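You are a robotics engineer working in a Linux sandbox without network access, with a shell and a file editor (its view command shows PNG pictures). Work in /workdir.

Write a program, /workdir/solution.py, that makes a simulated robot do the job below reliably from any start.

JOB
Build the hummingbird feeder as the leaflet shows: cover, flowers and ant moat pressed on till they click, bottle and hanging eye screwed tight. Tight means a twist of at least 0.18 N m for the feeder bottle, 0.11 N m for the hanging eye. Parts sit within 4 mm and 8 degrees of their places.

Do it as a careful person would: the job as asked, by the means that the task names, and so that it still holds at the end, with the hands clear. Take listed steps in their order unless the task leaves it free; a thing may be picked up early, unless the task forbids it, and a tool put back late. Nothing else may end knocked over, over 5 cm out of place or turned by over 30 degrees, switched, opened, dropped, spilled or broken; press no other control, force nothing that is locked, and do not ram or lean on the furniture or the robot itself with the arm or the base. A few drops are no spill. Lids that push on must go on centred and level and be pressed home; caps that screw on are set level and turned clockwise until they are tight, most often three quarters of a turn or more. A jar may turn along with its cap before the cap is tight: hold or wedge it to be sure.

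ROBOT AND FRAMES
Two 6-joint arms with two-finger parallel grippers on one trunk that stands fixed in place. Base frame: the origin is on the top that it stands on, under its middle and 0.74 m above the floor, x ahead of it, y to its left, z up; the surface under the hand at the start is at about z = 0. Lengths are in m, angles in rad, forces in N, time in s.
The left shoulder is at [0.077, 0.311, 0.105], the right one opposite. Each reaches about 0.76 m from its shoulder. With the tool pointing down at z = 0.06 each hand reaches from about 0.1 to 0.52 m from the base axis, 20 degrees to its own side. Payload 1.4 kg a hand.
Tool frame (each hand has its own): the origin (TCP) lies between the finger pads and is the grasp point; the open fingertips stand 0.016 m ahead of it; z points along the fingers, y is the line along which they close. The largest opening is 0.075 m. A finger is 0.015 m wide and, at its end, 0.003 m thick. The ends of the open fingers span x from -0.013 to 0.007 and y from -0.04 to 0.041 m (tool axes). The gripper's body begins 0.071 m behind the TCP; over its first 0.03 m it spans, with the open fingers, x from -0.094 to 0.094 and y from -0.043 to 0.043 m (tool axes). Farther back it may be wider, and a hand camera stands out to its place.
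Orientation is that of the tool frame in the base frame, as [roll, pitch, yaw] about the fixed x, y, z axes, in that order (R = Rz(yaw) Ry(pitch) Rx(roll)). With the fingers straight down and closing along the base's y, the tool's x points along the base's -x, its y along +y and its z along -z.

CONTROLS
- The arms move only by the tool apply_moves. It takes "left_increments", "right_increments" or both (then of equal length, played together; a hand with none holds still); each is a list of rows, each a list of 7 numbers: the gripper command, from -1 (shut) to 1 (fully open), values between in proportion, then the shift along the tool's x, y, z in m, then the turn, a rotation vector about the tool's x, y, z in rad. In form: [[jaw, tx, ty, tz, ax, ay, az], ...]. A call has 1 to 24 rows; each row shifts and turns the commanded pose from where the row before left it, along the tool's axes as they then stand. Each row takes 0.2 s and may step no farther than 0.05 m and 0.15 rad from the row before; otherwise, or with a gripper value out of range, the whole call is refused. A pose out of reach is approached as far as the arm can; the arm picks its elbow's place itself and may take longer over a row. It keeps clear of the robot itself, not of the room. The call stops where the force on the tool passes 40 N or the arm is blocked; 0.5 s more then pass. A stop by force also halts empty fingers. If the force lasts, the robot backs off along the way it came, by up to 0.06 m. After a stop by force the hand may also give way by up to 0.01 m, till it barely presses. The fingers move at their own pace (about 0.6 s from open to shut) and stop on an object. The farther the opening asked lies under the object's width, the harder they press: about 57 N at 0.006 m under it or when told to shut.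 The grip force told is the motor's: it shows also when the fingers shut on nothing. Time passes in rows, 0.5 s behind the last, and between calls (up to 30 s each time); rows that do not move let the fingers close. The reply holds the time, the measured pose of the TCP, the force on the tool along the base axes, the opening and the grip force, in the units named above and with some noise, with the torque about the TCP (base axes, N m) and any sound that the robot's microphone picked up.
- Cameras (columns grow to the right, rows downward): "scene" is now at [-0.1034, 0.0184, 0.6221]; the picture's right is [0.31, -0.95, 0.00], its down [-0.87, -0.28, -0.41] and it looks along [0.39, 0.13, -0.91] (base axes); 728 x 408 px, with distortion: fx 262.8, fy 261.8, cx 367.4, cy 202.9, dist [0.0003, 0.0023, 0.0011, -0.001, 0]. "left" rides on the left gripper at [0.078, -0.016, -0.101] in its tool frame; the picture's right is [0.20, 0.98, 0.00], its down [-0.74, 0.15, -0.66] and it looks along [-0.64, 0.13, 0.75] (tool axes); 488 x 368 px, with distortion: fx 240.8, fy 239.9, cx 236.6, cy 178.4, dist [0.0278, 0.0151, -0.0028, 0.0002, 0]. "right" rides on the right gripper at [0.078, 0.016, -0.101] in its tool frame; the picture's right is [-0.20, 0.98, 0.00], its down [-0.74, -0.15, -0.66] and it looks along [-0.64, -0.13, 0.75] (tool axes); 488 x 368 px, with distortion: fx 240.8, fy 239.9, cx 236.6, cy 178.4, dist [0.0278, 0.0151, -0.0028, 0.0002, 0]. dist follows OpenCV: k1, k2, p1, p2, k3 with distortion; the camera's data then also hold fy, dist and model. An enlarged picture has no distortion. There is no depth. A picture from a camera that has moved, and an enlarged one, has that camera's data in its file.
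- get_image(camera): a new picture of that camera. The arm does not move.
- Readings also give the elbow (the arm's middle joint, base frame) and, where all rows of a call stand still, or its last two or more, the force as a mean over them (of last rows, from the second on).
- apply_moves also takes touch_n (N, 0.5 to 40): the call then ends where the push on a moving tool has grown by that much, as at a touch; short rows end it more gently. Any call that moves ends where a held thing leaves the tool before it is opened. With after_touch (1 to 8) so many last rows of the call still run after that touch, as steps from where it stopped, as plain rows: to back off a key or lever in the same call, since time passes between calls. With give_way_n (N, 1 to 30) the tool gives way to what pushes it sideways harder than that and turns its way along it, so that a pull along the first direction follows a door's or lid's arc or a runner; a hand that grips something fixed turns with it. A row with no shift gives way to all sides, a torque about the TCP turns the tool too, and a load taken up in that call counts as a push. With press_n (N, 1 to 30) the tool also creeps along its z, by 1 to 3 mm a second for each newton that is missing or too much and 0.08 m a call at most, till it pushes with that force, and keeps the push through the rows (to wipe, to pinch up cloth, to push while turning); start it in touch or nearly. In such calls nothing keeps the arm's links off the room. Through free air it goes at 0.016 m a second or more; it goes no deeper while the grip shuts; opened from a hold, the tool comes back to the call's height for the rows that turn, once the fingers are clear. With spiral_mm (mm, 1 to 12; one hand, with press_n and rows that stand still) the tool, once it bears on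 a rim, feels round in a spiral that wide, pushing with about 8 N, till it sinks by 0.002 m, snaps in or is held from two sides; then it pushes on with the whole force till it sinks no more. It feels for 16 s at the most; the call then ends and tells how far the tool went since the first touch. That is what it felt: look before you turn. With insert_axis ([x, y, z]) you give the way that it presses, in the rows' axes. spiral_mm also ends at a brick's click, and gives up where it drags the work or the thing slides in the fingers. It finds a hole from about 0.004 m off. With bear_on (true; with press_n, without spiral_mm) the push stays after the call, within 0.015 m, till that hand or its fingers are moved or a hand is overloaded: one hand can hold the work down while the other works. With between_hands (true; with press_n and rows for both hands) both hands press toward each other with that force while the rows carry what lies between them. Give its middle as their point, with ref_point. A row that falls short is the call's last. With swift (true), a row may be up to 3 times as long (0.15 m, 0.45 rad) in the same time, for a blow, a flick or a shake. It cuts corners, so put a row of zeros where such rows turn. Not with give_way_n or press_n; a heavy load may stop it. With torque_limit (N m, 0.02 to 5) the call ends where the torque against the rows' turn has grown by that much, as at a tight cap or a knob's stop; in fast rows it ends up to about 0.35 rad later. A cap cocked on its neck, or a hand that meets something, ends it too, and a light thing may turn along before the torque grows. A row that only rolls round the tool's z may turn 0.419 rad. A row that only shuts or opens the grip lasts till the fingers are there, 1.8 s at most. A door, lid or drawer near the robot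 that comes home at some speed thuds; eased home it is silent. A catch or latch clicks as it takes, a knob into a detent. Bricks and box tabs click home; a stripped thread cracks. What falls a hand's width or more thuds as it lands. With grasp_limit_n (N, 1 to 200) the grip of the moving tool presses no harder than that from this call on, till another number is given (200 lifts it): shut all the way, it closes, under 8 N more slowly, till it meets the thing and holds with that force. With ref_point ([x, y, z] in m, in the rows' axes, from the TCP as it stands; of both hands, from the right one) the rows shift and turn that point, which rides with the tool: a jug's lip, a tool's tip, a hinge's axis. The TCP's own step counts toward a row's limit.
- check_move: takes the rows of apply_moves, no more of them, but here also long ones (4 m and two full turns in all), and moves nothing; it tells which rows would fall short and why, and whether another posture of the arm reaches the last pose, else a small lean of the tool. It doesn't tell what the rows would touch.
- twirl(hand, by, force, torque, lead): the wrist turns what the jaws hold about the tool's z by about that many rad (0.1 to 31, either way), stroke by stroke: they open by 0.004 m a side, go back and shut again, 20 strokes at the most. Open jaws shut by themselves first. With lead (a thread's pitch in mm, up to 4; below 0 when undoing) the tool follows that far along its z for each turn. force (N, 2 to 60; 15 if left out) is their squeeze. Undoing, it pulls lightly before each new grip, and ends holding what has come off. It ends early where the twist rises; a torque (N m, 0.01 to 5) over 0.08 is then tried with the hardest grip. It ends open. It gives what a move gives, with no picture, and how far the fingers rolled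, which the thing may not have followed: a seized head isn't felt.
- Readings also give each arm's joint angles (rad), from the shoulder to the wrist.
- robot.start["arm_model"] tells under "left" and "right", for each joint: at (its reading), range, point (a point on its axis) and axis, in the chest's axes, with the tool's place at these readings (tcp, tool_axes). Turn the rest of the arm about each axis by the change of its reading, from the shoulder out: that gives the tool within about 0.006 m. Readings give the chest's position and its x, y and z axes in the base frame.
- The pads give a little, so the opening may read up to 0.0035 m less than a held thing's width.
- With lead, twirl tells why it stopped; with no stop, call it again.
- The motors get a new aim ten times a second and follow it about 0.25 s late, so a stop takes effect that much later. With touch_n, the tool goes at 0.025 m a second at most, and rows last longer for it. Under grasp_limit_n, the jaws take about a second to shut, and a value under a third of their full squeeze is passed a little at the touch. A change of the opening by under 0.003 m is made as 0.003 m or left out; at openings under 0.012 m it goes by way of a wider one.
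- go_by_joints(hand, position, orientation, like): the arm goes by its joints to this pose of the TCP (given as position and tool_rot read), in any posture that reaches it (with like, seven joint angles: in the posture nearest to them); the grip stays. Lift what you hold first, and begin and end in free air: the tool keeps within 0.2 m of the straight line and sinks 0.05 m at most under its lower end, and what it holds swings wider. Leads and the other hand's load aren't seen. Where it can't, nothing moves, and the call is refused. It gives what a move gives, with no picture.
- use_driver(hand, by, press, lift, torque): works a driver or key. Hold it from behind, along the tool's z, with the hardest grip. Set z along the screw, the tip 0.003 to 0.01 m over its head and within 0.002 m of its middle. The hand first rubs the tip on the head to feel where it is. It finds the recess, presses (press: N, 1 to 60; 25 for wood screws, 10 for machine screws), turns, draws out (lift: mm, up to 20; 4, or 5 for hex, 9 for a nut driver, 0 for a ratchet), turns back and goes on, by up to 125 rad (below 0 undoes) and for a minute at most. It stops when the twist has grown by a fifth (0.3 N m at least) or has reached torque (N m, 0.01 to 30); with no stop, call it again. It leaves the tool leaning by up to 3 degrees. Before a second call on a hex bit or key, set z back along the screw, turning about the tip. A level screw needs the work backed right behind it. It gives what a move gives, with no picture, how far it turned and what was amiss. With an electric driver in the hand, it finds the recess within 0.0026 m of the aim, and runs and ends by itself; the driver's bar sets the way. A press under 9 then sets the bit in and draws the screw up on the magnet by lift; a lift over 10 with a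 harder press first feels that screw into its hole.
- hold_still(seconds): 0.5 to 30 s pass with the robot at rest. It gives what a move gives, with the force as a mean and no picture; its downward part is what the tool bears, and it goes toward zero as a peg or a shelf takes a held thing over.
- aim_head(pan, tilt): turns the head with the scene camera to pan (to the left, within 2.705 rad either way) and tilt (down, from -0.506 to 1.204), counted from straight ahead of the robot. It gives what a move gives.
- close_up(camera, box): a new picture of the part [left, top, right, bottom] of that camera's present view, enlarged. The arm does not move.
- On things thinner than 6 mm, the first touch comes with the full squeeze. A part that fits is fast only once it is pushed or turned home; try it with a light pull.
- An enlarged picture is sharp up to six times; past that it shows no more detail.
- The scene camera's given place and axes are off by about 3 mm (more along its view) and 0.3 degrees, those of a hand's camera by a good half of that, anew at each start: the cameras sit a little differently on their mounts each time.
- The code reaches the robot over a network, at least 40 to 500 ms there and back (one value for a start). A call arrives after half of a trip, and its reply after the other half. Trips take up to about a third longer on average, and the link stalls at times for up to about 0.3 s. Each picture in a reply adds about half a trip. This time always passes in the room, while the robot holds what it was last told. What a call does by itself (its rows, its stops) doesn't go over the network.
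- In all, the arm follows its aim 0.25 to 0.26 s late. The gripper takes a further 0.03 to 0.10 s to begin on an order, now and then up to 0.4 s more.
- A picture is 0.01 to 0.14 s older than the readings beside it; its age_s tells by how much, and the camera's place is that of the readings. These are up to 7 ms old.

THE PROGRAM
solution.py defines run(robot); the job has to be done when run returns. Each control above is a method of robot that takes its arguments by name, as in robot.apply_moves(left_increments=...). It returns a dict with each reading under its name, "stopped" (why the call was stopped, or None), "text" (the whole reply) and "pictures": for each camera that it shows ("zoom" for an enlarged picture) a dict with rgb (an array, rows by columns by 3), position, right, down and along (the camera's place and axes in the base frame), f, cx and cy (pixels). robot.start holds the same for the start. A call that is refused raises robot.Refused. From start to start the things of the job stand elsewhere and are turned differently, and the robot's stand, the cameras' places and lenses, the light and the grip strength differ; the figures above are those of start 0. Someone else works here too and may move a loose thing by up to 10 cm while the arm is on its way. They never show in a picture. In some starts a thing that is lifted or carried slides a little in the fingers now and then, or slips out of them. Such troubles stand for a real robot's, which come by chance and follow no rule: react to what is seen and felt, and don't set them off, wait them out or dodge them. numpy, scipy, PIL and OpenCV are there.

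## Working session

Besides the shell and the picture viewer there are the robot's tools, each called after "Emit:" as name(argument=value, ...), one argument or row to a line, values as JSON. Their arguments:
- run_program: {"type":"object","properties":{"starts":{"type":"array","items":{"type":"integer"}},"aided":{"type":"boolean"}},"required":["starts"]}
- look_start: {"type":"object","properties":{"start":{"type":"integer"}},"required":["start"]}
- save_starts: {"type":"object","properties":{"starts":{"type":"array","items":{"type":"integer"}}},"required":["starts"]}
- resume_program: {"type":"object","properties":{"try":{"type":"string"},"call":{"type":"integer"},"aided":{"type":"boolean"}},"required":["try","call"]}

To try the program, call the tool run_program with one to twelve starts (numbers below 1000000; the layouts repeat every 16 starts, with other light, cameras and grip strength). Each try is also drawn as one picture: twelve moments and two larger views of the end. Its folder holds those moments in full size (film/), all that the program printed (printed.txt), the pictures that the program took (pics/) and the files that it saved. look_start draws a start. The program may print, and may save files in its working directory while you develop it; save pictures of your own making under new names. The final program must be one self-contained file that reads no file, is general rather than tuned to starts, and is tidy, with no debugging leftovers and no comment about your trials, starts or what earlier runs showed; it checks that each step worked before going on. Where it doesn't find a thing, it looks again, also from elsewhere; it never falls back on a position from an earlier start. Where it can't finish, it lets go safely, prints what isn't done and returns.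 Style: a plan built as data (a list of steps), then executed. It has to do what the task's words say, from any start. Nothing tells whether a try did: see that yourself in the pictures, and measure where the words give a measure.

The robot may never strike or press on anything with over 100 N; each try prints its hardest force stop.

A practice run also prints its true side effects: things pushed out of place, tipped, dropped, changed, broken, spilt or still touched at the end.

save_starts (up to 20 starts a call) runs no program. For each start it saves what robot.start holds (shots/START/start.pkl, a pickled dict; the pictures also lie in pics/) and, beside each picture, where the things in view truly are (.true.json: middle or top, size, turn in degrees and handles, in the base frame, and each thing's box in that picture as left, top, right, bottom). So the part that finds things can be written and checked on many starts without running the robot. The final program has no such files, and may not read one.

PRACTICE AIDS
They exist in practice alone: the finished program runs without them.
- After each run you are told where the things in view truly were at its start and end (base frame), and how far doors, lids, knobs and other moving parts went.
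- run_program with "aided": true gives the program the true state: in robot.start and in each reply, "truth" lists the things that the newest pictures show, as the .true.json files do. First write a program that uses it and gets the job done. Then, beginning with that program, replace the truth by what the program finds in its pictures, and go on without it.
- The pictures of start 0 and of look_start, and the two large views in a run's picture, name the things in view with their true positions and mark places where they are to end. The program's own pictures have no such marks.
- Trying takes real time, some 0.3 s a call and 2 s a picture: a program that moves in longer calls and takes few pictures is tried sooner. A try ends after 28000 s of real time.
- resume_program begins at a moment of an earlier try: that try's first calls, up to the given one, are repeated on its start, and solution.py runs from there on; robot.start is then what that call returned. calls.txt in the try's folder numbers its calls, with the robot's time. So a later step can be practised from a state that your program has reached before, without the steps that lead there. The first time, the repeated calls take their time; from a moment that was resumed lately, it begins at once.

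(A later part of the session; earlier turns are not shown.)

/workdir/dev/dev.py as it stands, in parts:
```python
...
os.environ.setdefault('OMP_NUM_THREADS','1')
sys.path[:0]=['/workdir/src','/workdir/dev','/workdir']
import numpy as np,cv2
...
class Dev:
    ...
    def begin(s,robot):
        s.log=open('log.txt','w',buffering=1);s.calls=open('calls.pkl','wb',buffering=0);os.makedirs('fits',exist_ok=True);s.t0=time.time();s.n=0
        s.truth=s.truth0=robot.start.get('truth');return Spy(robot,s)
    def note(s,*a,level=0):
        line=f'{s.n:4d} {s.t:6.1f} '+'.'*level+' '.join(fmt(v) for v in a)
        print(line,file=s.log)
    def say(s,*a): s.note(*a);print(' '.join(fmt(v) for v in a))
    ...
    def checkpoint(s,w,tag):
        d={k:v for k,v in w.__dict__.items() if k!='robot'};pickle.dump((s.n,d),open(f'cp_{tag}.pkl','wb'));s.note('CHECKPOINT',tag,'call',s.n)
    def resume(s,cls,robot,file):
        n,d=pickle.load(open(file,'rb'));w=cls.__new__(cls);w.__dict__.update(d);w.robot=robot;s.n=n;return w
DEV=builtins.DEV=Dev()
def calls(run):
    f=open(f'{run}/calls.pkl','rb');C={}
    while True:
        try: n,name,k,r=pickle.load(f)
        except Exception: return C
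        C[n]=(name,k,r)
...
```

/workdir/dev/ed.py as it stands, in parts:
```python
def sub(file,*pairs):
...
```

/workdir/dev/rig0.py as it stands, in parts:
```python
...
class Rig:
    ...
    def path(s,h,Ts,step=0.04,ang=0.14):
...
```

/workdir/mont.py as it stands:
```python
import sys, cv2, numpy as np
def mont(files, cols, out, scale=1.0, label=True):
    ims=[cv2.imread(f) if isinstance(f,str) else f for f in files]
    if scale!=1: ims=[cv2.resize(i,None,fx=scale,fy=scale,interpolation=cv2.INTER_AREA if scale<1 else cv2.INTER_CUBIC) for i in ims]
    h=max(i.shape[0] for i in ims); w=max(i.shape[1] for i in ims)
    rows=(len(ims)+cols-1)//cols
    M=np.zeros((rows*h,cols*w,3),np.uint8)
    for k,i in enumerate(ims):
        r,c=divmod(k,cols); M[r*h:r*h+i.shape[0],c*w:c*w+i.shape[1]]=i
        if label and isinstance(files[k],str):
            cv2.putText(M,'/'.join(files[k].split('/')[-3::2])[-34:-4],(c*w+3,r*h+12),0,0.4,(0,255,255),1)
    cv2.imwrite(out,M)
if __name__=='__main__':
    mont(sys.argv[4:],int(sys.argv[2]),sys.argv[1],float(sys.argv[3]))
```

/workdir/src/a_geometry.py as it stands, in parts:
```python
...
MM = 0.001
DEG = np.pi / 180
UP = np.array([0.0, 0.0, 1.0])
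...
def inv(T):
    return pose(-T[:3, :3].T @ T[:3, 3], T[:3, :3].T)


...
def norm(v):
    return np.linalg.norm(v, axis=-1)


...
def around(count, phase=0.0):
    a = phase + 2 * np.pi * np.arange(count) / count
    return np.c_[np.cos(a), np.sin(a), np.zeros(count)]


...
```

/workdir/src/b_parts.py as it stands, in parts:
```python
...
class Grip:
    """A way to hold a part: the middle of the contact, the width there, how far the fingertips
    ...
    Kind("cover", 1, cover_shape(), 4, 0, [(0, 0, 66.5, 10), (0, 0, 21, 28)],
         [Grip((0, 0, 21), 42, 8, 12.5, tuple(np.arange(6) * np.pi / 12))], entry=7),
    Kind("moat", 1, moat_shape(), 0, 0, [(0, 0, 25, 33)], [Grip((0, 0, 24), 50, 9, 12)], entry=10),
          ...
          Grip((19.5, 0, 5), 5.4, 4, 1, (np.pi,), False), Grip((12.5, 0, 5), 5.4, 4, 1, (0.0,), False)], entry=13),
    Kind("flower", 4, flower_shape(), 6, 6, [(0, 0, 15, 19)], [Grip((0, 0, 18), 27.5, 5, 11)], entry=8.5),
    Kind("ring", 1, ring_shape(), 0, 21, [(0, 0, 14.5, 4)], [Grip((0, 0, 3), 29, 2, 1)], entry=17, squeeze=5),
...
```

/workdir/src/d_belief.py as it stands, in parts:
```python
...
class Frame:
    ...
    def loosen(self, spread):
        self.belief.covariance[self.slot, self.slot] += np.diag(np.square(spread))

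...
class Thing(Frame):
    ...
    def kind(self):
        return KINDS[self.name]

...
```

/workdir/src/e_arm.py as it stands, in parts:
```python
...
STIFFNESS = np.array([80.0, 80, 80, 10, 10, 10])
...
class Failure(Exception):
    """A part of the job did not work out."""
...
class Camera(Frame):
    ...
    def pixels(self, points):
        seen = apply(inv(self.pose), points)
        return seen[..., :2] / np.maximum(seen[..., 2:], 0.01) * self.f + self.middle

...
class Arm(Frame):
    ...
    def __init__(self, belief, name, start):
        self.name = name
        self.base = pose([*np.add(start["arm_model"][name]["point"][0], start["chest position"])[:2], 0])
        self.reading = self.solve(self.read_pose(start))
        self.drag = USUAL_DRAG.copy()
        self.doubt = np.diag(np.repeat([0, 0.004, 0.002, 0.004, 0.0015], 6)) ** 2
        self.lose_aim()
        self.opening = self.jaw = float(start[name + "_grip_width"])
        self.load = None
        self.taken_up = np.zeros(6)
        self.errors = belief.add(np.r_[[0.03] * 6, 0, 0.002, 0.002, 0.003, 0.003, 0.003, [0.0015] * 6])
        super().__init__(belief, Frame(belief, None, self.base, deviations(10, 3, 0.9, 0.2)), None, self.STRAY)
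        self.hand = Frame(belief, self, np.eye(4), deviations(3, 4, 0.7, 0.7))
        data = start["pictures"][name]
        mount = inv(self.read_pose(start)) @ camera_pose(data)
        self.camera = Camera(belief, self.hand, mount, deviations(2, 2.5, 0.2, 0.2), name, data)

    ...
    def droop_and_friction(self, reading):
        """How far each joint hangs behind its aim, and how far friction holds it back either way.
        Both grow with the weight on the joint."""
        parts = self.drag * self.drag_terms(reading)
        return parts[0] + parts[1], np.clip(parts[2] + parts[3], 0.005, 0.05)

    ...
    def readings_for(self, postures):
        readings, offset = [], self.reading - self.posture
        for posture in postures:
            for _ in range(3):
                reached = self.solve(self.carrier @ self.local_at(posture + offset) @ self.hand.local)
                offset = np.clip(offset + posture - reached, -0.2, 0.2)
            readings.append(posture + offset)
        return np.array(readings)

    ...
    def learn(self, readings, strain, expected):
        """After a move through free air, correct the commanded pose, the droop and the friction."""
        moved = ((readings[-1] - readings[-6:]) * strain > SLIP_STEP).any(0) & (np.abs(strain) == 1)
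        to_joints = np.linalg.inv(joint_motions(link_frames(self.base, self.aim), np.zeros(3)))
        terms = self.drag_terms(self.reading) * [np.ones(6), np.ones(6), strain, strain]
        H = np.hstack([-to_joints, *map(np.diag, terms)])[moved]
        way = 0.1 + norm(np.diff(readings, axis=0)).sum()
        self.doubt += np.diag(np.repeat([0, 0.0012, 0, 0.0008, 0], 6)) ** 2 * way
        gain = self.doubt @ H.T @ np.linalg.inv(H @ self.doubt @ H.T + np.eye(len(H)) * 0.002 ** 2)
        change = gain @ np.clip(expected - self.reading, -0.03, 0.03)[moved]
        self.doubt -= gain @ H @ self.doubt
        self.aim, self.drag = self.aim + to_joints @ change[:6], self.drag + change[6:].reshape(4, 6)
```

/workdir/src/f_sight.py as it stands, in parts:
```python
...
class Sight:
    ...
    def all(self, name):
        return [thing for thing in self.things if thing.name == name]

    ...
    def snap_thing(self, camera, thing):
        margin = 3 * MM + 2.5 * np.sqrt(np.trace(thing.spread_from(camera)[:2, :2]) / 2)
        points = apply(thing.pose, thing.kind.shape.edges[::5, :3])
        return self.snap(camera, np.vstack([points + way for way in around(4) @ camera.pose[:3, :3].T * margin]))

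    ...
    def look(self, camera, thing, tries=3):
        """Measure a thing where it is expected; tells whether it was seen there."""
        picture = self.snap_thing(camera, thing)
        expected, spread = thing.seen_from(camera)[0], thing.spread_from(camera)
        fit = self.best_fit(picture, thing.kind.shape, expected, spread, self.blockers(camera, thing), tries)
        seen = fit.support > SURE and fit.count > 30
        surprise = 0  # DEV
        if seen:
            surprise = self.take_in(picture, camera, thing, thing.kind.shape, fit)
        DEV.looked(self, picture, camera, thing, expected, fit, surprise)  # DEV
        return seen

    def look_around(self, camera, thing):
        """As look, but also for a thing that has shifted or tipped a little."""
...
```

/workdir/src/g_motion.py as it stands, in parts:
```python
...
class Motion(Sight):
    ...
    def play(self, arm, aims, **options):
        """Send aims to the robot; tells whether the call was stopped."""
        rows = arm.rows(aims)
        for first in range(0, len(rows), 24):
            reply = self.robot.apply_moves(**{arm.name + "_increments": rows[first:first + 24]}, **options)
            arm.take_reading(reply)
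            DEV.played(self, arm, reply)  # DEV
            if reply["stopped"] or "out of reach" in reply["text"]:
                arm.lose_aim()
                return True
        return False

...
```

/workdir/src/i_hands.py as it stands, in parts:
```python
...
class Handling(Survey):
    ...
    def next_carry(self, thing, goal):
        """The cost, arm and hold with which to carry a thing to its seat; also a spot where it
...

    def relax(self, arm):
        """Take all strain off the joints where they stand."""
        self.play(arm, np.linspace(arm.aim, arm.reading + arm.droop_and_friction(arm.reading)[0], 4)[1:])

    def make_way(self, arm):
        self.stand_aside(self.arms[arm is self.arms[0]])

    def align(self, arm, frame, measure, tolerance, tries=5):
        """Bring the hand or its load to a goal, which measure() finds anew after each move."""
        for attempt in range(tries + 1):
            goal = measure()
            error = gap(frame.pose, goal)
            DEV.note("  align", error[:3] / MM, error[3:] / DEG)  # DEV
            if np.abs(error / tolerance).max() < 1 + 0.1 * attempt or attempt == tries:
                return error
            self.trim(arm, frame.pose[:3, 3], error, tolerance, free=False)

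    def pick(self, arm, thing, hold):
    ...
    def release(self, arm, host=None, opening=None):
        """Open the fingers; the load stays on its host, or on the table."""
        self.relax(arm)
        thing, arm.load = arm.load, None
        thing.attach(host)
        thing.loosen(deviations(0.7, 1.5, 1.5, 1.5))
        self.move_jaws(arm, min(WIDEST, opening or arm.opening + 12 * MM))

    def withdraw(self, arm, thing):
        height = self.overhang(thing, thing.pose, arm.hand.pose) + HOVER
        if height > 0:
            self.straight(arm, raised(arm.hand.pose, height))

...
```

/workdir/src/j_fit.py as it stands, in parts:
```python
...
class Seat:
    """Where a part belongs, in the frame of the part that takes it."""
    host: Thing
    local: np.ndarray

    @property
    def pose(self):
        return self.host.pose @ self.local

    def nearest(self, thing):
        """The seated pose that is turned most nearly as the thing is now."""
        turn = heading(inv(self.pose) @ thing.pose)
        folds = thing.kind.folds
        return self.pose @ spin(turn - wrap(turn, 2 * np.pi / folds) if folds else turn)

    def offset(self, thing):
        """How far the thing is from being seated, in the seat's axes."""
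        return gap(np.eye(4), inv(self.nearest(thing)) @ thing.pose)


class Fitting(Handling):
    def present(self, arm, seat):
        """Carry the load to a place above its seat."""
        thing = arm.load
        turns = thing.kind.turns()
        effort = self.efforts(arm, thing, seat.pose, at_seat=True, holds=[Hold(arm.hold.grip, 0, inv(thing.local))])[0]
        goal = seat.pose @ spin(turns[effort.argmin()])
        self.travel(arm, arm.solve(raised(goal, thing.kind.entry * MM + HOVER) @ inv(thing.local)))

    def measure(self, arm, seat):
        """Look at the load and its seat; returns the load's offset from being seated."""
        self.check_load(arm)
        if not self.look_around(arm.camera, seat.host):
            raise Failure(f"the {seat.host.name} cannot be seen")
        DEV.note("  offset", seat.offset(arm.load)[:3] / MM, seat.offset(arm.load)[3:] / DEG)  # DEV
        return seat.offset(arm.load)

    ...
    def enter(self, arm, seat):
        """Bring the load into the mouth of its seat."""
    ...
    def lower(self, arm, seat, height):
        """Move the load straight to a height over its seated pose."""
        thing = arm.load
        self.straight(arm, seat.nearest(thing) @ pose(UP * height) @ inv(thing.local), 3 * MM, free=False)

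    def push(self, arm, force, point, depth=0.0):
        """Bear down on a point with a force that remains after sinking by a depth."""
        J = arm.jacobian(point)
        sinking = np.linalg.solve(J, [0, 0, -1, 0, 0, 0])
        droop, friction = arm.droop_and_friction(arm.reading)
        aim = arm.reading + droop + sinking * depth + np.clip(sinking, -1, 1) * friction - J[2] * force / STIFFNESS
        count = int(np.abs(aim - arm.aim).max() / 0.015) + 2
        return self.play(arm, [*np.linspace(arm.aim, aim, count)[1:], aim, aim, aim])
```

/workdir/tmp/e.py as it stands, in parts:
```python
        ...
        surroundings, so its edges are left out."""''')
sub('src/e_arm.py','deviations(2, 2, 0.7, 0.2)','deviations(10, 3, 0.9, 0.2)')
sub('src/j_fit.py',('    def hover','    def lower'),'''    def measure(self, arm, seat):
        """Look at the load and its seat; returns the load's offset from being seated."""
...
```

```bash
cd /workdir && grep -v ' follow\| route\|trim' runs/014_start0/log.txt | cut -c1-175 | sed 's/strain.*//; s/ d \[.*//' | head -120
```

```text
 302    0.0 .look left cover sup 0.81 889 sur 0
 303    0.0 .look left dish sup 0.58 140 sur 2
 303    0.0   offset [0.0 -1.6 22.7] [-0.0 -0.4 0.3]
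 303    0.0   align [-1.6 -0.0 -0.7] [-0.4 0.0 -0.3]
 306  465.6 ..  at left [292.6 148.1 69.2] F [-1.3 0.7 0.2] M [3.0 0.0 4.0] w 39.80 
 307  465.6 .look left cover sup 0.83 876 sur 0
 308  465.6 .look left dish sup 0.55 132 sur 2
 308  465.6   offset [-0.7 -0.8 9.8] [0.1 0.2 0.3]
 308  465.6   align [-0.8 0.7 0.2] [0.2 -0.1 -0.3]
 309  468.8 ..  at left [291.2 148.1 68.9] F [-0.3 1.0 -0.4] M [0.0 -1.0 4.0] w 39.80 
 310  468.8 .look left cover sup 0.84 879 sur 0
 311  468.8 .look left dish sup 0.55 139 sur 13
 311  468.8   offset [-0.1 0.3 9.6] [0.3 -0.0 0.0]
 311  468.8   align [0.3 0.1 0.4] [-0.0 -0.3 -0.0]
 312  472.0 ..  at left [291.8 148.9 60.9] F [0.4 1.2 1.9] M [14.0 6.0 0.0] w 39.80 
 313  472.0 .look left cover sup 0.86 875 sur 0
 314  472.0 .look left dish sup 0.57 141 sur 4
 314  472.0   offset [0.4 -0.4 1.9] [-0.0 -0.1 0.0]
 315  474.6 ..  at left [291.4 148.5 60.4] F [-0.9 1.0 5.7] M [21.0 -1.0 -1.0] w 39.80 
 315  474.6 push 4
 316  474.6 .look left cover sup 0.86 876 sur 0
 317  474.6 .look left dish sup 0.56 140 sur 16
 317  474.6   offset [0.2 -0.2 1.7] [-0.0 -0.2 -0.1]
 318  477.0 ..  at left [291.4 148.4 60.4] F [-0.8 0.6 9.4] M [20.0 0.0 -1.0] w 39.80 
 318  477.0 push 8
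 319  477.0 .look left cover sup 0.86 875 sur 0
 320  477.0 .look left dish sup 0.56 140 sur 12
 320  477.0   offset [0.2 -0.3 1.7] [-0.1 -0.1 -0.0]
 321  479.3 ..  at left [291.6 148.5 60.5] F [-0.4 0.3 14.0] M [23.0 -1.0 1.0] w 39.80 
 321  479.3 push 12
 322  479.3 .look left cover sup 0.86 873 sur 0
 323  479.3 .look left dish sup 0.57 144 sur 9
 323  479.3   offset [0.2 -0.3 1.7] [-0.1 -0.0 -0.0]
 324  481.7 ..  at left [291.8 148.6 60.0] F [-1.2 1.4 18.2] M [18.0 2.0 4.0] w 39.80 
 324  481.7 push 16
 325  481.7 .look left cover sup 0.85 875 sur 0
 326  481.7 .look left dish sup 0.55 142 sur 10
 326  481.7   offset [0.2 -0.5 1.4] [-0.1 -0.0 -0.0]
 327  484.1 !! apply_moves None heard: snap
 327  484.1 ..  at left [291.7 148.9 58.8] F [-2.2 0.0 21.6] M [27.0 -38.0 3.0] w 39.80 
 327  484.1 push 20
 328  484.1 .look left cover sup 0.86 874 sur 0
 329  484.1 .look left dish sup 0.55 136 sur 0
 330  484.1 .look left dish sup 0.59 139 sur 3
 330  484.1   offset [0.3 -0.2 2.7] [-1.6 0.9 0.3]
 331  489.2 ..  at left [289.4 149.9 55.1] F [-1.2 -0.1 24.1] M [26.0 -20.0 1.0] w 39.80 
 331  489.2 push 25
 332  489.2 .look left cover sup 0.85 873 sur 1
 333  489.2 .look left dish sup 0.54 125 sur 0
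 334  489.2 .look left dish sup 0.71 77 sur 30
 334  489.2   offset [5.2 8.1 3.8] [5.4 -2.3 1.6]
 335  493.6 ..  at left [289.2 149.6 54.4] F [-0.8 -0.2 30.5] M [26.0 -3.0 3.0] w 39.80 
 335  493.6 push 30
 336  493.6 .look left cover sup 0.85 839 sur 1
 337  493.6 .look left dish sup 0.75 75 sur 34
 337  493.6   offset [4.5 9.2 5.0] [5.4 -3.5 2.0]
 338  496.2 ..  at left [292.5 148.7 61.7] F [0.3 -0.6 6.6] M [24.0 -10.0 4.0] w 39.80 
 339  497.4 ..  at left [292.3 148.3 61.6] F [-0.8 0.5 1.9] M [2.0 -3.0 -3.0] w 51.70 
 340  499.9 ..  at left [293.2 148.9 89.2] F [0.8 -0.6 -0.6] M [-1.0 0.0 -1.0] w 51.70 
 341  499.9 .look left dish sup 0.51 48 sur 0
 342  499.9 .look left cover sup 0.89 923 sur 1
 342  499.9 off [3.6 4.4 11.6] [4.1 -3.0 2.1]
 342  499.9 CHECKPOINT cover call 342
 342  499.9 ..route 2.17 0.00 1
 343  506.7 ..  at left [304.8 398.1 59.4] F [0.0 0.7 2.1] M [0.0 -6.0 5.0] w 43.70 
 344  508.1 ..  at left [302.2 399.6 56.3] F [-0.1 1.4 0.8] M [-5.0 2.0 4.0] w 43.70 
 345  508.1 .look left flower sup 0.96 193 sur 11
 345  508.1   align [1.1 2.3 2.4] [0.4 0.0 -0.2]
 346  510.6 ..  at left [305.1 400.5 37.1] F [-0.8 -0.3 -0.1] M [-7.0 3.0 2.0] w 43.70 
 347  510.6 .look left flower sup 0.95 206 sur 5
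 347  510.6   align [-1.6 0.9 -1.7] [0.1 0.3 0.1]
 348  512.5 ..  at left [303.3 400.6 33.6] F [0.0 0.0 -0.2] M [-5.0 -1.0 -3.0] w 43.70 
 349  512.5 .look left flower sup 0.95 211 sur 1
 349  512.5   align [0.3 0.3 1.8] [-0.0 -0.7 -0.6]
 350  514.9 ..  at left [303.9 400.3 36.3] F [1.8 -0.5 -0.3] M [-1.0 -3.0 3.0] w 43.70 
 351  514.9 .look left flower sup 0.93 209 sur 5
 351  514.9   align [-0.4 0.1 -0.7] [-0.2 -0.3 0.0]
 352  516.3 ..  at left [303.9 401.0 36.2] F [1.8 -0.4 -0.1] M [1.0 -6.0 5.0] w 27.30 
 352  516.3 gripped flower 27.30 27.50
 353  519.2 ..  at left [303.0 399.5 61.5] F [-0.2 -0.6 -1.3] M [2.0 -1.0 0.0] w 27.30 
 354  519.2 .look left flower sup 0.88 211 sur 0
 354  519.2 ..route 1.69 0.00 2
 355  524.4 ..  at left [262.6 179.7 84.2] F [0.1 0.5 0.6] M [-3.0 -2.0 -4.0] w 27.30 
 356  524.4 .look left flower sup 0.87 209 sur 1
 357  524.4 .look left cover sup 0.84 705 sur 12
 357  524.4   offset [2.0 -0.6 25.3] [0.1 -0.3 -0.0]
 357  524.4   align [-0.6 -2.0 -1.8] [-0.3 -0.1 0.0]
 360  528.0 ..  at left [264.0 176.6 71.2] F [1.2 0.3 0.4] M [3.0 -3.0 0.0] w 27.30 
 361  528.0 .look left flower sup 0.88 210 sur 0
 362  528.0 .look left cover sup 0.83 708 sur 8
 362  528.0   offset [-1.3 -0.9 11.8] [-0.1 -0.0 0.3]
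 362  528.0   align [-0.9 1.3 -0.3] [-0.0 0.1 -0.3]
 363  530.9 ..  at left [263.8 178.3 71.2] F [0.6 -0.3 0.3] M [7.0 -3.0 6.0] w 27.30 
 364  530.9 .look left flower sup 0.86 210 sur 0
 365  530.9 .look left cover sup 0.83 701 sur 3
 365  530.9   offset [-0.4 -0.6 11.9] [0.0 -0.0 -0.3]
 365  530.9   align [-0.6 0.4 -0.4] [-0.0 -0.0 0.3]
 366  533.8 ..  at left [265.0 177.4 70.9] F [1.4 -0.9 0.9] M [4.0 2.0 6.0] w 27.30 
 367  533.8 .look left flower sup 0.87 209 sur 0
 368  533.8 .look left cover sup 0.83 696 sur 1
 368  533.8   offset [-1.2 -1.8 11.6] [-0.2 0.1 -0.2]
 368  533.8   align [-1.8 1.2 -0.1] [0.1 0.2 0.2]
 369  536.5 ..  at left [264.0 177.7 70.9] F [-1.1 0.2 -1.1] M [1.0 -7.0 0.0] w 27.30 
 370  536.5 .look left flower sup 0.87 209 sur 0
 371  536.5 .look left cover sup 0.83 710 sur 14
 371  536.5   offset [-1.0 -1.3 11.9] [0.0 0.0 -0.3]
 371  536.5   align [-1.3 1.0 -0.4] [0.1 -0.0 0.3]
 372  539.5 ..  at left [264.2 177.8 71.3] F [0.3 -0.7 0.0] M [-2.0 0.0 2.0] w 27.30 
 373  539.5 .look left flower sup 0.88 210 sur 0
 374  539.5 .look left cover sup 0.84 697 sur 1
 374  539.5   offset [-0.8 -0.9 12.0] [0.1 0.0 -0.1]
 374  539.5   align [-0.9 0.8 -0.5] [0.0 -0.1 0.1]
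 375  542.5 ..  at left [264.8 177.0 70.6] F [0.7 -0.2 0.6] M [4.0 2.0 5.0] w 27.30 
 376  542.5 .look left flower sup 0.87 209 sur 0
 377  542.5 .look left cover sup 0.81 697 sur 6
 377  542.5   offset [-1.2 -1.6 11.5] [-0.1 0.1 -0.3]
 377  542.5   align [-1.6 1.2 -0.0] [0.1 0.1 0.3]
 378  545.6 ..  at left [264.9 176.8 68.2] F [1.8 -0.9 12.7] M [6.0 9.0 -6.0] w 27.30 
 379  545.6 .look left flower sup 0.87 209 sur 0
 380  545.6 .look left cover sup 0.82 703 sur 4
```

```bash
cd /workdir && awk '$1>=360' runs/014_start0/log.txt | grep -v 'look\|align' | cut -c12-200 | sed 's/ cB.*//'; f=runs/014_start0/fits; python3 mont.py tmp/a.png 2 0.8 $f/0308_dish.jpg $f/0341_dish.jpg $f/0377_cover.jpg $f/0407_flower.jpg
```

```text
 ..  at left [264.0 176.6 71.2] F [1.2 0.3 0.4] M [3.0 -3.0 0.0] w 27.30 strain [-0.2 0.4 1.1 -0.6 0.8 -0.0]
 ..  follow left [3.1 -3.8 6.3 0.5 2.3 9.3] s [-1.0 1.0 1.0 -1.0 1.0 -1.0]
   offset [-1.3 -0.9 11.8] [-0.1 -0.0 0.3]
 .  trim [-0.9 1.3 -0.3] [-0.0 0.1 -0.3] step [0.0 0.0 0.0 5.4 0.0 12.5]
 ..  at left [263.8 178.3 71.2] F [0.6 -0.3 0.3] M [7.0 -3.0 6.0] w 27.30 strain [-0.3 0.4 0.3 -0.3 0.4 0.6]
 ..  follow left [-1.3 2.2 -1.4 3.7 0.1 -0.1] s [-0.2 0.4 0.6 -1.0 0.6 1.0]
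   offset [-0.4 -0.6 11.9] [0.0 -0.0 -0.3]
 .  trim [-0.6 0.4 -0.4] [-0.0 -0.0 0.3] step [0.0 0.0 0.0 2.5 0.0 0.0]
 ..  at left [265.0 177.4 70.9] F [1.4 -0.9 0.9] M [4.0 2.0 6.0] w 27.30 strain [-0.3 0.2 0.2 -0.0 0.2 0.4]
 ..  follow left [-0.8 -0.7 0.9 7.1 0.2 1.2] s [-0.3 0.4 0.3 -1.0 0.4 0.6]
   offset [-1.2 -1.8 11.6] [-0.2 0.1 -0.2]
 .  trim [-1.8 1.2 -0.1] [0.1 0.2 0.2] step [0.0 0.0 0.0 7.9 0.0 0.0]
 ..  at left [264.0 177.7 70.9] F [-1.1 0.2 -1.1] M [1.0 -7.0 0.0] w 27.30 strain [-0.2 0.1 0.1 0.9 0.1 0.3]
 ..  follow left [0.1 -0.8 0.2 4.1 -0.1 0.1] s [-0.3 0.2 0.2 1.0 0.2 0.4]
   offset [-1.0 -1.3 11.9] [0.0 0.0 -0.3]
 .  trim [-1.3 1.0 -0.4] [0.1 -0.0 0.3] step [0.0 0.0 0.0 6.1 0.0 1.9]
 ..  at left [264.2 177.8 71.3] F [0.3 -0.7 0.0] M [-2.0 0.0 2.0] w 27.30 strain [-0.2 0.0 0.2 0.9 0.1 0.8]
 ..  follow left [-0.8 -0.4 1.0 3.6 0.0 3.8] s [-0.2 0.1 0.1 1.0 0.1 1.0]
   offset [-0.8 -0.9 12.0] [0.1 0.0 -0.1]
 .  trim [-0.9 0.8 -0.5] [0.0 -0.1 0.1] step [0.0 0.0 0.0 4.3 0.0 2.9]
 ..  at left [264.8 177.0 70.6] F [0.7 -0.2 0.6] M [4.0 2.0 5.0] w 27.30 strain [-0.0 -0.0 0.0 0.2 0.1 0.7]
 ..  follow left [0.6 -0.4 -1.0 9.3 0.0 1.5] s [-0.2 0.0 0.2 -1.0 0.1 1.0]
   offset [-1.2 -1.6 11.5] [-0.1 0.1 -0.3]
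 ..  at left [264.9 176.8 68.2] F [1.8 -0.9 12.7] M [6.0 9.0 -6.0] w 27.30 strain [0.4 1.0 3.0 -3.4 -0.4 -0.5]
 ..  follow left [1.6 8.8 33.7 -34.5 0.5 1.2] s [0.3 1.0 1.0 -1.0 -0.7 -1.0]
   offset [-1.5 -2.0 9.2] [-0.4 0.2 -0.0]
 ..  at left [265.1 177.2 68.3] F [0.4 0.3 10.5] M [1.0 -2.0 -2.0] w 27.30 strain [0.1 1.4 1.8 -2.3 -0.0 -0.1]
 push 4
   offset [-1.3 -2.0 9.3] [-0.3 0.2 0.0]
 ..  at left [265.0 177.2 68.0] F [-0.4 0.3 11.0] M [3.0 5.0 -1.0] w 27.30 strain [-0.0 1.8 2.5 -3.7 -0.1 -0.0]
 push 8
   offset [-1.4 -2.0 9.3] [-0.3 0.2 0.0]
 ..  at left [264.9 177.2 67.7] F [-0.7 0.6 14.9] M [-1.0 -4.0 -4.0] w 27.30 strain [-0.2 2.4 3.1 -4.9 -0.3 -0.1]
 push 12
   offset [-1.4 -1.9 9.1] [-0.2 0.3 0.0]
 ..  at left [264.9 177.0 67.7] F [-1.2 0.9 18.9] M [1.0 0.0 -3.0] w 27.30 strain [-0.0 2.9 3.9 -6.3 -0.2 0.0]
 push 16
   offset [-1.4 -1.9 9.1] [-0.3 0.2 0.0]
 ..  at left [264.9 177.1 67.5] F [-0.8 0.7 23.4] M [6.0 0.0 2.0] w 27.30 strain [0.1 3.4 4.5 -7.6 -0.1 0.1]
 push 20
   offset [-1.4 -2.0 9.1] [-0.3 0.2 -0.0]
 ..  at left [263.8 177.8 65.9] F [-0.7 0.6 26.4] M [8.0 0.0 -4.0] w 27.30 strain [-0.0 3.8 5.3 -9.4 -0.2 0.0]
 push 25
   offset [-1.3 -1.8 9.5] [-0.3 0.2 0.0]
 ..  at left [262.8 177.5 63.8] F [-1.3 1.4 30.4] M [5.0 4.0 -1.0] w 27.30 strain [0.2 4.3 6.3 -11.5 -0.3 0.1]
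 push 30
   offset [-1.3 -1.8 9.5] [-0.3 0.2 0.0]
 ..  at left [265.1 177.3 69.6] F [-0.9 1.1 6.5] M [1.0 4.0 -3.0] w 27.30 strain [-0.3 0.7 1.0 -0.8 0.0 -0.1]
 ..  at left [265.1 177.3 68.9] F [-0.5 0.6 2.1] M [4.0 2.0 0.0] w 39.50 strain [-0.3 0.5 1.0 -0.8 0.0 -0.1]
 ..  at left [265.2 177.5 89.8] F [-1.4 0.4 -2.2] M [0.0 0.0 -3.0] w 39.50 strain [-0.1 -0.2 -1.2 1.4 0.0 0.0]
 ..  follow left [-0.7 8.4 -8.4 9.5 0.1 -1.1] s [-0.1 -1.0 -1.0 1.0 0.0 0.1]
 off [0.5 1.3 3.5] [-0.0 -0.1 0.6]
 CHECKPOINT flower call 407
```

View /workdir/tmp/a.png

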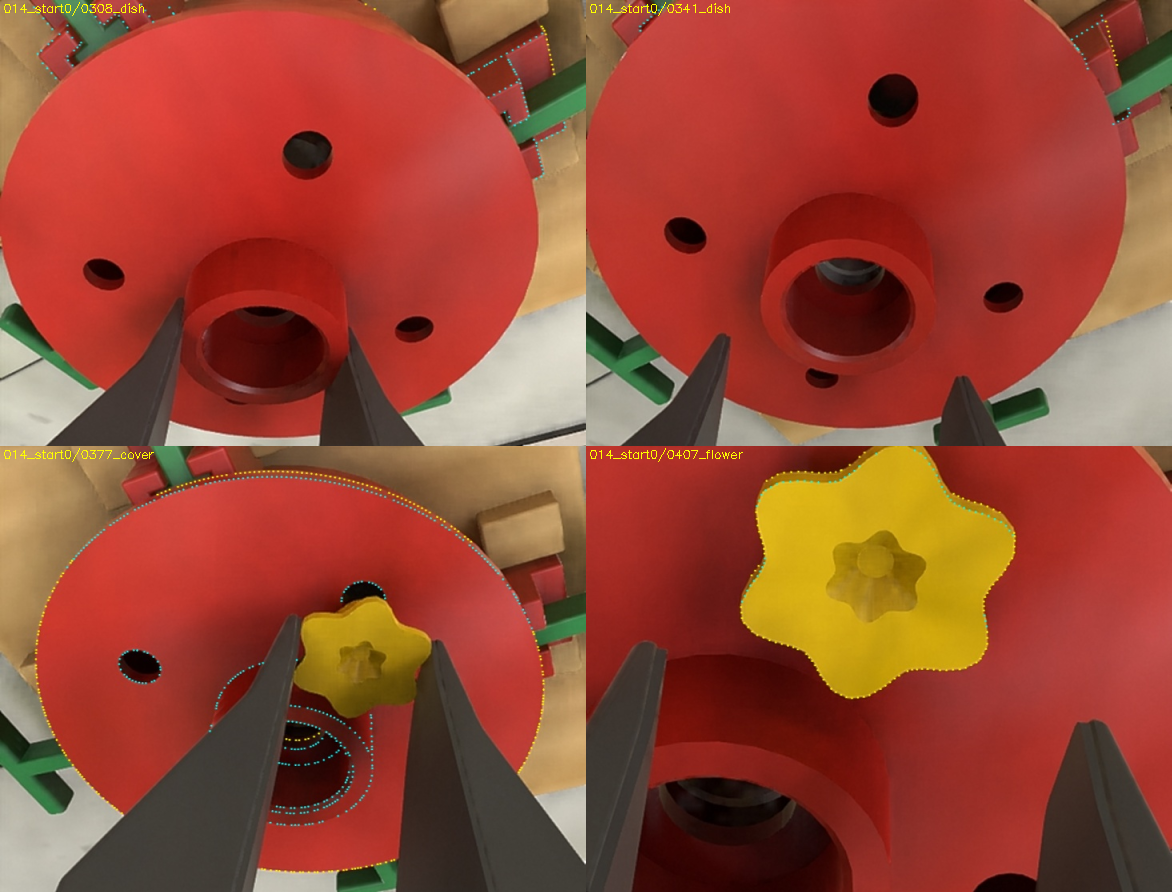

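```bash
cd /workdir && python3 - <<'E'
import sys;sys.path.insert(0,'/workdir/dev')
from dev import *
C=calls('runs/014_start0');r=C[327][2];print([k for k in r]);print({k:v for k,v in r.items() if 'hear' in k or 'sound' in k})
from ed import sub
sub('src/g_motion.py','''            DEV.played''','''            arm.heard += reply["text"].partition("heard:")[2].partition("\\n")[0]
            DEV.played''')
sub('src/e_arm.py','''        self.load = None
''','''        self.load = self.hold = None
        self.heard = ""
''',('''        way = 0.1 + norm''','''        self.doubt -= gain'''),'''        way = 0.1 + norm(np.diff(readings, axis=0)).sum()
        missed = np.clip(expected - self.reading, -0.03, 0.03) * moved
        self.doubt += np.diag(np.repeat([0, 0.0012, 0, 0.0008, 0], 6)) ** 2 * way
        self.doubt[6:12, 6:12] += np.diag(np.clip(np.abs(missed) - 0.002, 0, 0.008) / 2) ** 2
        gain = self.doubt @ H.T @ np.linalg.inv(H @ self.doubt @ H.T + np.eye(len(H)) * 0.002 ** 2)
        change = gain @ missed[moved]
''')
sub('src/i_hands.py','error, tolerance, free=False)','error, tolerance)',
('''        self.play(arm, np.linspace(arm.aim, arm.reading + arm.droop''','''    def make_way'''),'''        for _ in range(3):
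            if np.abs(arm.strain).max() > 0.6:
                self.ease_to(arm, arm.reading + arm.droop_and_friction(arm.reading)[0], 0.03)

''','''    def relax(''','''    def ease_to(self, arm, aim, step):
        count = int(np.abs(aim - arm.aim).max() / step) + 2
        self.play(arm, [*np.linspace(arm.aim, aim, count)[1:], aim, aim])

    def relax(''')
sub('src/j_fit.py',('''        aim = arm.reading + droop + sinking''',None),'''        self.ease_to(arm, arm.reading + droop + np.clip(sinking, -1, 1) * friction - J[2] * force / STIFFNESS, 0.015)

    def press(self, arm, point):
        """Push harder and harder until a snap is heard; tells whether it was."""
        for force in (6, 14, 21, 28, 34):
            if "snap" not in arm.heard:
                self.push(arm, force, point)
                DEV.note("  pushed", force, arm.force, arm.heard)  # DEV
        self.relax(arm)
        return "snap" in arm.heard
''','''point, depth=0.0):
        """Bear down on a point with a force that remains after sinking by a depth."""''','''point):
        """Bear straight down on a point with a force."""''',
'''    local: np.ndarray
''','''    local: np.ndarray
    landmarks: tuple = ()
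''','''        if not self.look_around(arm.camera, seat.host):
            raise Failure(f"the {seat.host.name} cannot be seen")
''','''        self.find_seat(arm, seat)
''','''    def measure(''','''    def find_seat(self, arm, seat):
        for _ in range(3):
            if any([self.look(arm.camera, thing) for thing in (*seat.landmarks, seat.host)]):
                return
            arm.loosen(3 * arm.STRAY)
        raise Failure(f"the {seat.host.name} cannot be seen")

    def measure(''')
sub('src/f_sight.py','''        picture = self.snap_thing(camera, thing)
        expected''','''        if np.abs(camera.pixels(thing.centre) / camera.size - 0.5).max() > 0.5 + 2 * thing.kind.shape.radius:
            return False
        picture = self.snap_thing(camera, thing)
        expected''')
sub('src/b_parts.py','tuple(np.arange(6) * np.pi / 12))], entry=7','tuple(np.arange(6) * np.pi / 12))], entry=6','Grip((0, 0, 21), 42,','Grip((0, 0, 21), 41,','27.5, 5, 11','28, 5, 11')
E
cat > solution.py <<'E'
import sys;sys.path.insert(0,'/workdir/dev')
from dev import *
from j_fit import *
Z=lambda z,x=0:pose([x*MM,0,z*MM])
def run(robot):
    w=DEV.resume(Fitting,DEV.begin(robot),'/workdir/runs/013_start0/cp_overcover.pkl')
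    for a in w.arms:a.heard=''
    dish=w.all('dish')[0];arm=w.arms[0];t=cover=arm.load;seat=Seat(dish,Z(22),w.all('perch'))
    def trial():
        arm.heard=''
        w.enter(arm,seat)
        w.lower(arm,seat,0*MM);w.measure(arm,seat)
        w.press(arm,t.pose[:3,3]);w.measure(arm,seat)
        w.release(arm,seat.host);w.withdraw(arm,t)
        w.find_seat(arm,seat);w.look_around(arm.camera,t);o=seat.offset(t);DEV.say('off',o[:3]/MM,o[3:]/DEG,arm.heard);t.fitted=True
        DEV.checkpoint(w,t.name)
    trial()
    for k in range(4):
        seat=Seat(cover,pose(around(4,np.pi/4)[k]*.042+UP*1.8*MM));t=w.all('flower')[k]
        c,arm,h,spot=w.next_carry(t,seat.pose);w.pick(arm,t,h);w.present(arm,seat)
        trial()
E
```

```text
['stopped', 'text', 'time_s', 'left_position', 'left_tool_rot', 'left_ft_force', 'left_mean force', 'left_moment', 'left_grip_width', 'left_finger_force', 'left_joint angles', 'left_elbow', 'right_position', 'right_tool_rot', 'right_ft_force', 'right_mean force', 'right_moment', 'right_grip_width', 'right_finger_force', 'right_joint angles', 'right_elbow', "left joints allow a turn about the tool's z of", 'chest position', 'chest axes', 'head pan, tilt', 'heard']
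{'heard': 'snap'}
```

Emit:
resume_program(
  try="013_start0",
  call=301,
)

```text
start 0: the program ran to its end; ended at 702 s after 210 calls; force stops 0; side effects: none; picture: runs/015_start0/film.png
truly, at the start (base frame, m): float valve middle [0.293, 0.004, 0.009], turned -90.0 degrees; perch middle [0.4, -0.011, 0.005], turned 173.0 degrees; perch middle [0.342, -0.076, 0.005], turned 175.0 degrees; perch middle [0.416, -0.151, 0.005], turned -162.0 degrees; perch middle [0.321, -0.217, 0.005], turned 159.0 degrees; sealing ring middle [0.371, 0.363, 0.023], turned -96.0 degrees; feeder cover middle [0.187, -0.142, 0.014], turned -113.0 degrees; flower port middle [0.312, 0.512, 0.016], turned -96.0 degrees; flower port middle [0.306, 0.457, 0.016], turned -96.0 degrees; flower port middle [0.3, 0.403, 0.016], turned -96.0 degrees; flower port middle [0.294, 0.348, 0.016], turned -96.0 degrees; feeder bottle middle [0.384, 0.477, 0.059], turned -96.0 degrees; ant moat middle [0.287, -0.311, 0.017], turned -99.0 degrees; hanging eye middle [0.378, 0.422, 0.026], turned -96.0 degrees; parts board middle [0.349, 0.433, 0.011], turned -96.0 degrees; feeder dish middle [0.288, 0.15, 0.02], turned -90.0 degrees
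truly, at the end (base frame, m): float valve middle [0.288, 0.15, 0.019], turned -61.0 degrees; perch middle [0.367, 0.149, 0.023], turned 0.0 degrees; perch middle [0.209, 0.149, 0.023], turned -180.0 degrees; perch middle [0.288, 0.071, 0.023], turned -90.0 degrees; perch middle [0.288, 0.228, 0.023], turned 90.0 degrees; sealing ring middle [0.372, 0.363, 0.023], turned -96.0 degrees; feeder cover middle [0.288, 0.149, 0.042], turned -90.0 degrees; flower port middle [0.318, 0.179, 0.04], turned 120.0 degrees; flower port middle [0.259, 0.12, 0.041], turned -179.0 degrees; flower port middle [0.258, 0.179, 0.04], turned -60.0 degrees; flower port middle [0.318, 0.12, 0.04], turned -120.0 degrees; ant moat middle [0.287, -0.311, 0.017], turned -99.0 degrees; hanging eye middle [0.378, 0.422, 0.026], turned -96.0 degrees; feeder dish middle [0.288, 0.149, 0.02], turned -90.0 degrees; leaflet middle [0.565, 0.195, 0.133], turned -89.0 degrees; parts board middle [0.349, 0.432, 0.011], turned -96.0 degrees
off [-0.1 0.0 -0.1] [-0.0 -0.4 0.2]  snap
off [0.4 0.9 2.1] [0.2 -0.1 0.1]  snap
off [-0.1 -1.0 3.4] [0.0 0.2 0.4] 
off [-0.7 0.8 1.9] [0.1 -0.0 -0.0]  snap
off [-0.4 -1.0 2.1] [-0.0 0.1 0.1]  snap
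```

```bash
cd /workdir && grep 'offset\|gripped\|pushed\|CHECK\|!!\| off ' runs/015_start0/log.txt | cut -c1-200
```

```text
 306    0.0   offset [0.1 -1.6 21.8] [-0.0 -0.3 0.3]
 313  466.1   offset [-1.1 -0.2 6.7] [0.2 0.1 0.1]
 320  470.1   offset [-1.5 -0.4 9.4] [-0.2 0.4 0.1]
 327  474.7   offset [1.6 1.3 8.4] [0.2 -0.4 0.2]
 334  479.1   offset [0.3 -0.2 8.3] [0.0 0.0 0.2]
 341  483.7   offset [0.0 -0.5 1.3] [-0.0 0.1 0.1]
 348  487.2   offset [0.0 -0.5 1.2] [-0.0 0.0 0.2]
 349  490.7   pushed 6 [-0.2 0.2 7.3] 
 350  492.1   pushed 14 [-0.4 0.4 16.0] 
 351  493.6 !! apply_moves None heard: snap
 351  493.6   pushed 21 [-1.8 -0.0 22.1]  snap
 358  495.2   offset [-0.0 -0.1 -0.2] [0.1 -0.1 0.2]
 365  501.4 off [-0.1 0.0 -0.1] [-0.0 -0.4 0.2]  snap
 365  501.4 CHECKPOINT cover call 365
 376  519.1 gripped flower 27.30 28
 381  527.5   offset [0.8 -0.1 23.4] [0.2 -0.4 -0.1]
 384  530.6   offset [0.2 -0.1 11.2] [0.0 -0.0 0.3]
 387  533.1   offset [0.1 0.3 4.5] [0.0 0.1 0.1]
 390  535.4   offset [0.1 0.4 2.6] [-0.0 -0.0 0.0]
 391  537.7   pushed 6 [0.1 0.3 7.8] 
 392  539.3   pushed 14 [-0.2 0.4 14.8] 
 393  540.9 !! apply_moves None heard: snap
 393  540.9   pushed 21 [0.2 0.1 22.4]  snap
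 396  542.7   offset [0.4 0.8 1.7] [-0.0 0.0 -0.1]
 400  547.0 off [0.4 0.9 2.1] [0.2 -0.1 0.1]  snap
 400  547.0 CHECKPOINT flower call 400
 406  561.2 gripped flower 27.30 28
 412  572.9   offset [1.3 0.9 23.5] [0.2 -0.3 0.4]
 415  576.1   offset [0.9 -0.1 11.0] [0.1 -0.2 0.1]
 418  579.0   offset [0.3 0.2 11.0] [0.0 -0.2 -0.3]
 421  582.0   offset [0.3 -0.4 3.5] [-0.1 -0.2 -0.1]
 424  584.5   offset [0.3 -0.7 2.9] [-0.1 -0.2 0.2]
 425  586.8   pushed 6 [0.2 0.2 8.6] 
 426  588.6   pushed 14 [-1.4 -0.3 15.3] 
 427  590.5   pushed 21 [-0.3 -0.6 23.7] 
 428  592.3   pushed 28 [-1.8 -1.0 28.0] 
 429  593.9   pushed 34 [-1.6 -0.9 35.0] 
 433  597.8   offset [0.1 -0.9 2.9] [-0.2 0.2 0.4]
 437  602.1 off [-0.1 -1.0 3.4] [0.0 0.2 0.4] 
 437  602.1 CHECKPOINT flower call 437
 444  614.5 gripped flower 27.30 28
 450  623.9   offset [0.7 0.0 23.5] [-0.2 0.2 0.1]
 453  627.0   offset [-0.9 -0.4 11.0] [-0.2 -0.0 -0.0]
 456  629.8   offset [-0.4 -0.3 11.0] [-0.2 -0.1 0.0]
 459  632.3   offset [-0.6 1.0 3.8] [0.2 0.1 -0.0]
 462  634.5   offset [-0.3 0.5 2.6] [-0.0 0.0 0.1]
 463  636.6   pushed 6 [-1.2 0.6 7.1] 
 464  638.0   pushed 14 [-0.1 0.3 15.2] 
 465  639.4 !! apply_moves None heard: snap
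 465  639.4   pushed 21 [-0.0 0.2 21.6]  snap
 468  641.2   offset [-0.8 0.7 1.7] [0.1 0.0 -0.2]
 472  645.2 off [-0.7 0.8 1.9] [0.1 -0.0 -0.0]  snap
 472  645.2 CHECKPOINT flower call 472
 485  669.2 gripped flower 27.30 28
 491  681.8   offset [-0.2 1.0 23.7] [0.1 0.2 -0.3]
 494  684.6   offset [0.3 0.1 10.8] [0.1 -0.1 0.1]
 497  687.1   offset [0.0 -0.6 4.0] [-0.0 0.0 -0.0]
 500  689.4   offset [0.1 -0.6 2.7] [-0.0 -0.0 -0.0]
 501  691.5   pushed 6 [0.1 -0.3 7.5] 
 502  693.1   pushed 14 [0.9 -0.3 17.2] 
 503  694.7 !! apply_moves None heard: snap
 503  694.7   pushed 21 [0.4 -0.4 23.5]  snap
 507  697.8   offset [-0.3 -0.8 1.7] [-0.1 0.1 -0.1]
 511  701.8 off [-0.4 -1.0 2.1] [-0.0 0.1 0.1]  snap
 511  701.8 CHECKPOINT flower call 511
```

```bash
cd /workdir && awk '$1>=424 && $1<=429' runs/015_start0/log.txt | grep ' at left' | cut -c1-120; f=runs/015_start0/fits; python3 mont.py tmp/a.png 2 0.8 $f/0433_cover.jpg $f/0510_cover.jpg
```

```text
 425  586.8 ..  at left [264.3 119.7 59.4] F [0.2 0.2 8.6] M [17.0 -1.0 0.0] w 27.30 strain [0.2 1.8 2.0 -3.2 -2.9 -0.1]
 426  588.6 ..  at left [264.7 120.4 58.5] F [-1.4 -0.3 15.3] M [33.0 -10.0 -6.0] w 27.30 strain [-0.0 3.1 3.0 -6.1 -7.3
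 427  590.5 ..  at left [264.6 120.9 57.4] F [-0.3 -0.6 23.7] M [54.0 -7.0 -4.0] w 27.30 strain [-0.1 4.1 4.1 -8.9 -11.3
 428  592.3 ..  at left [263.5 122.2 53.8] F [-1.8 -1.0 28.0] M [55.0 -18.0 0.0] w 27.30 strain [-0.1 4.8 5.0 -11.6 -15.
 429  593.9 ..  at left [263.4 122.7 52.3] F [-1.6 -0.9 35.0] M [68.0 -17.0 -3.0] w 27.30 strain [-0.1 6.1 6.1 -14.3 -18
```

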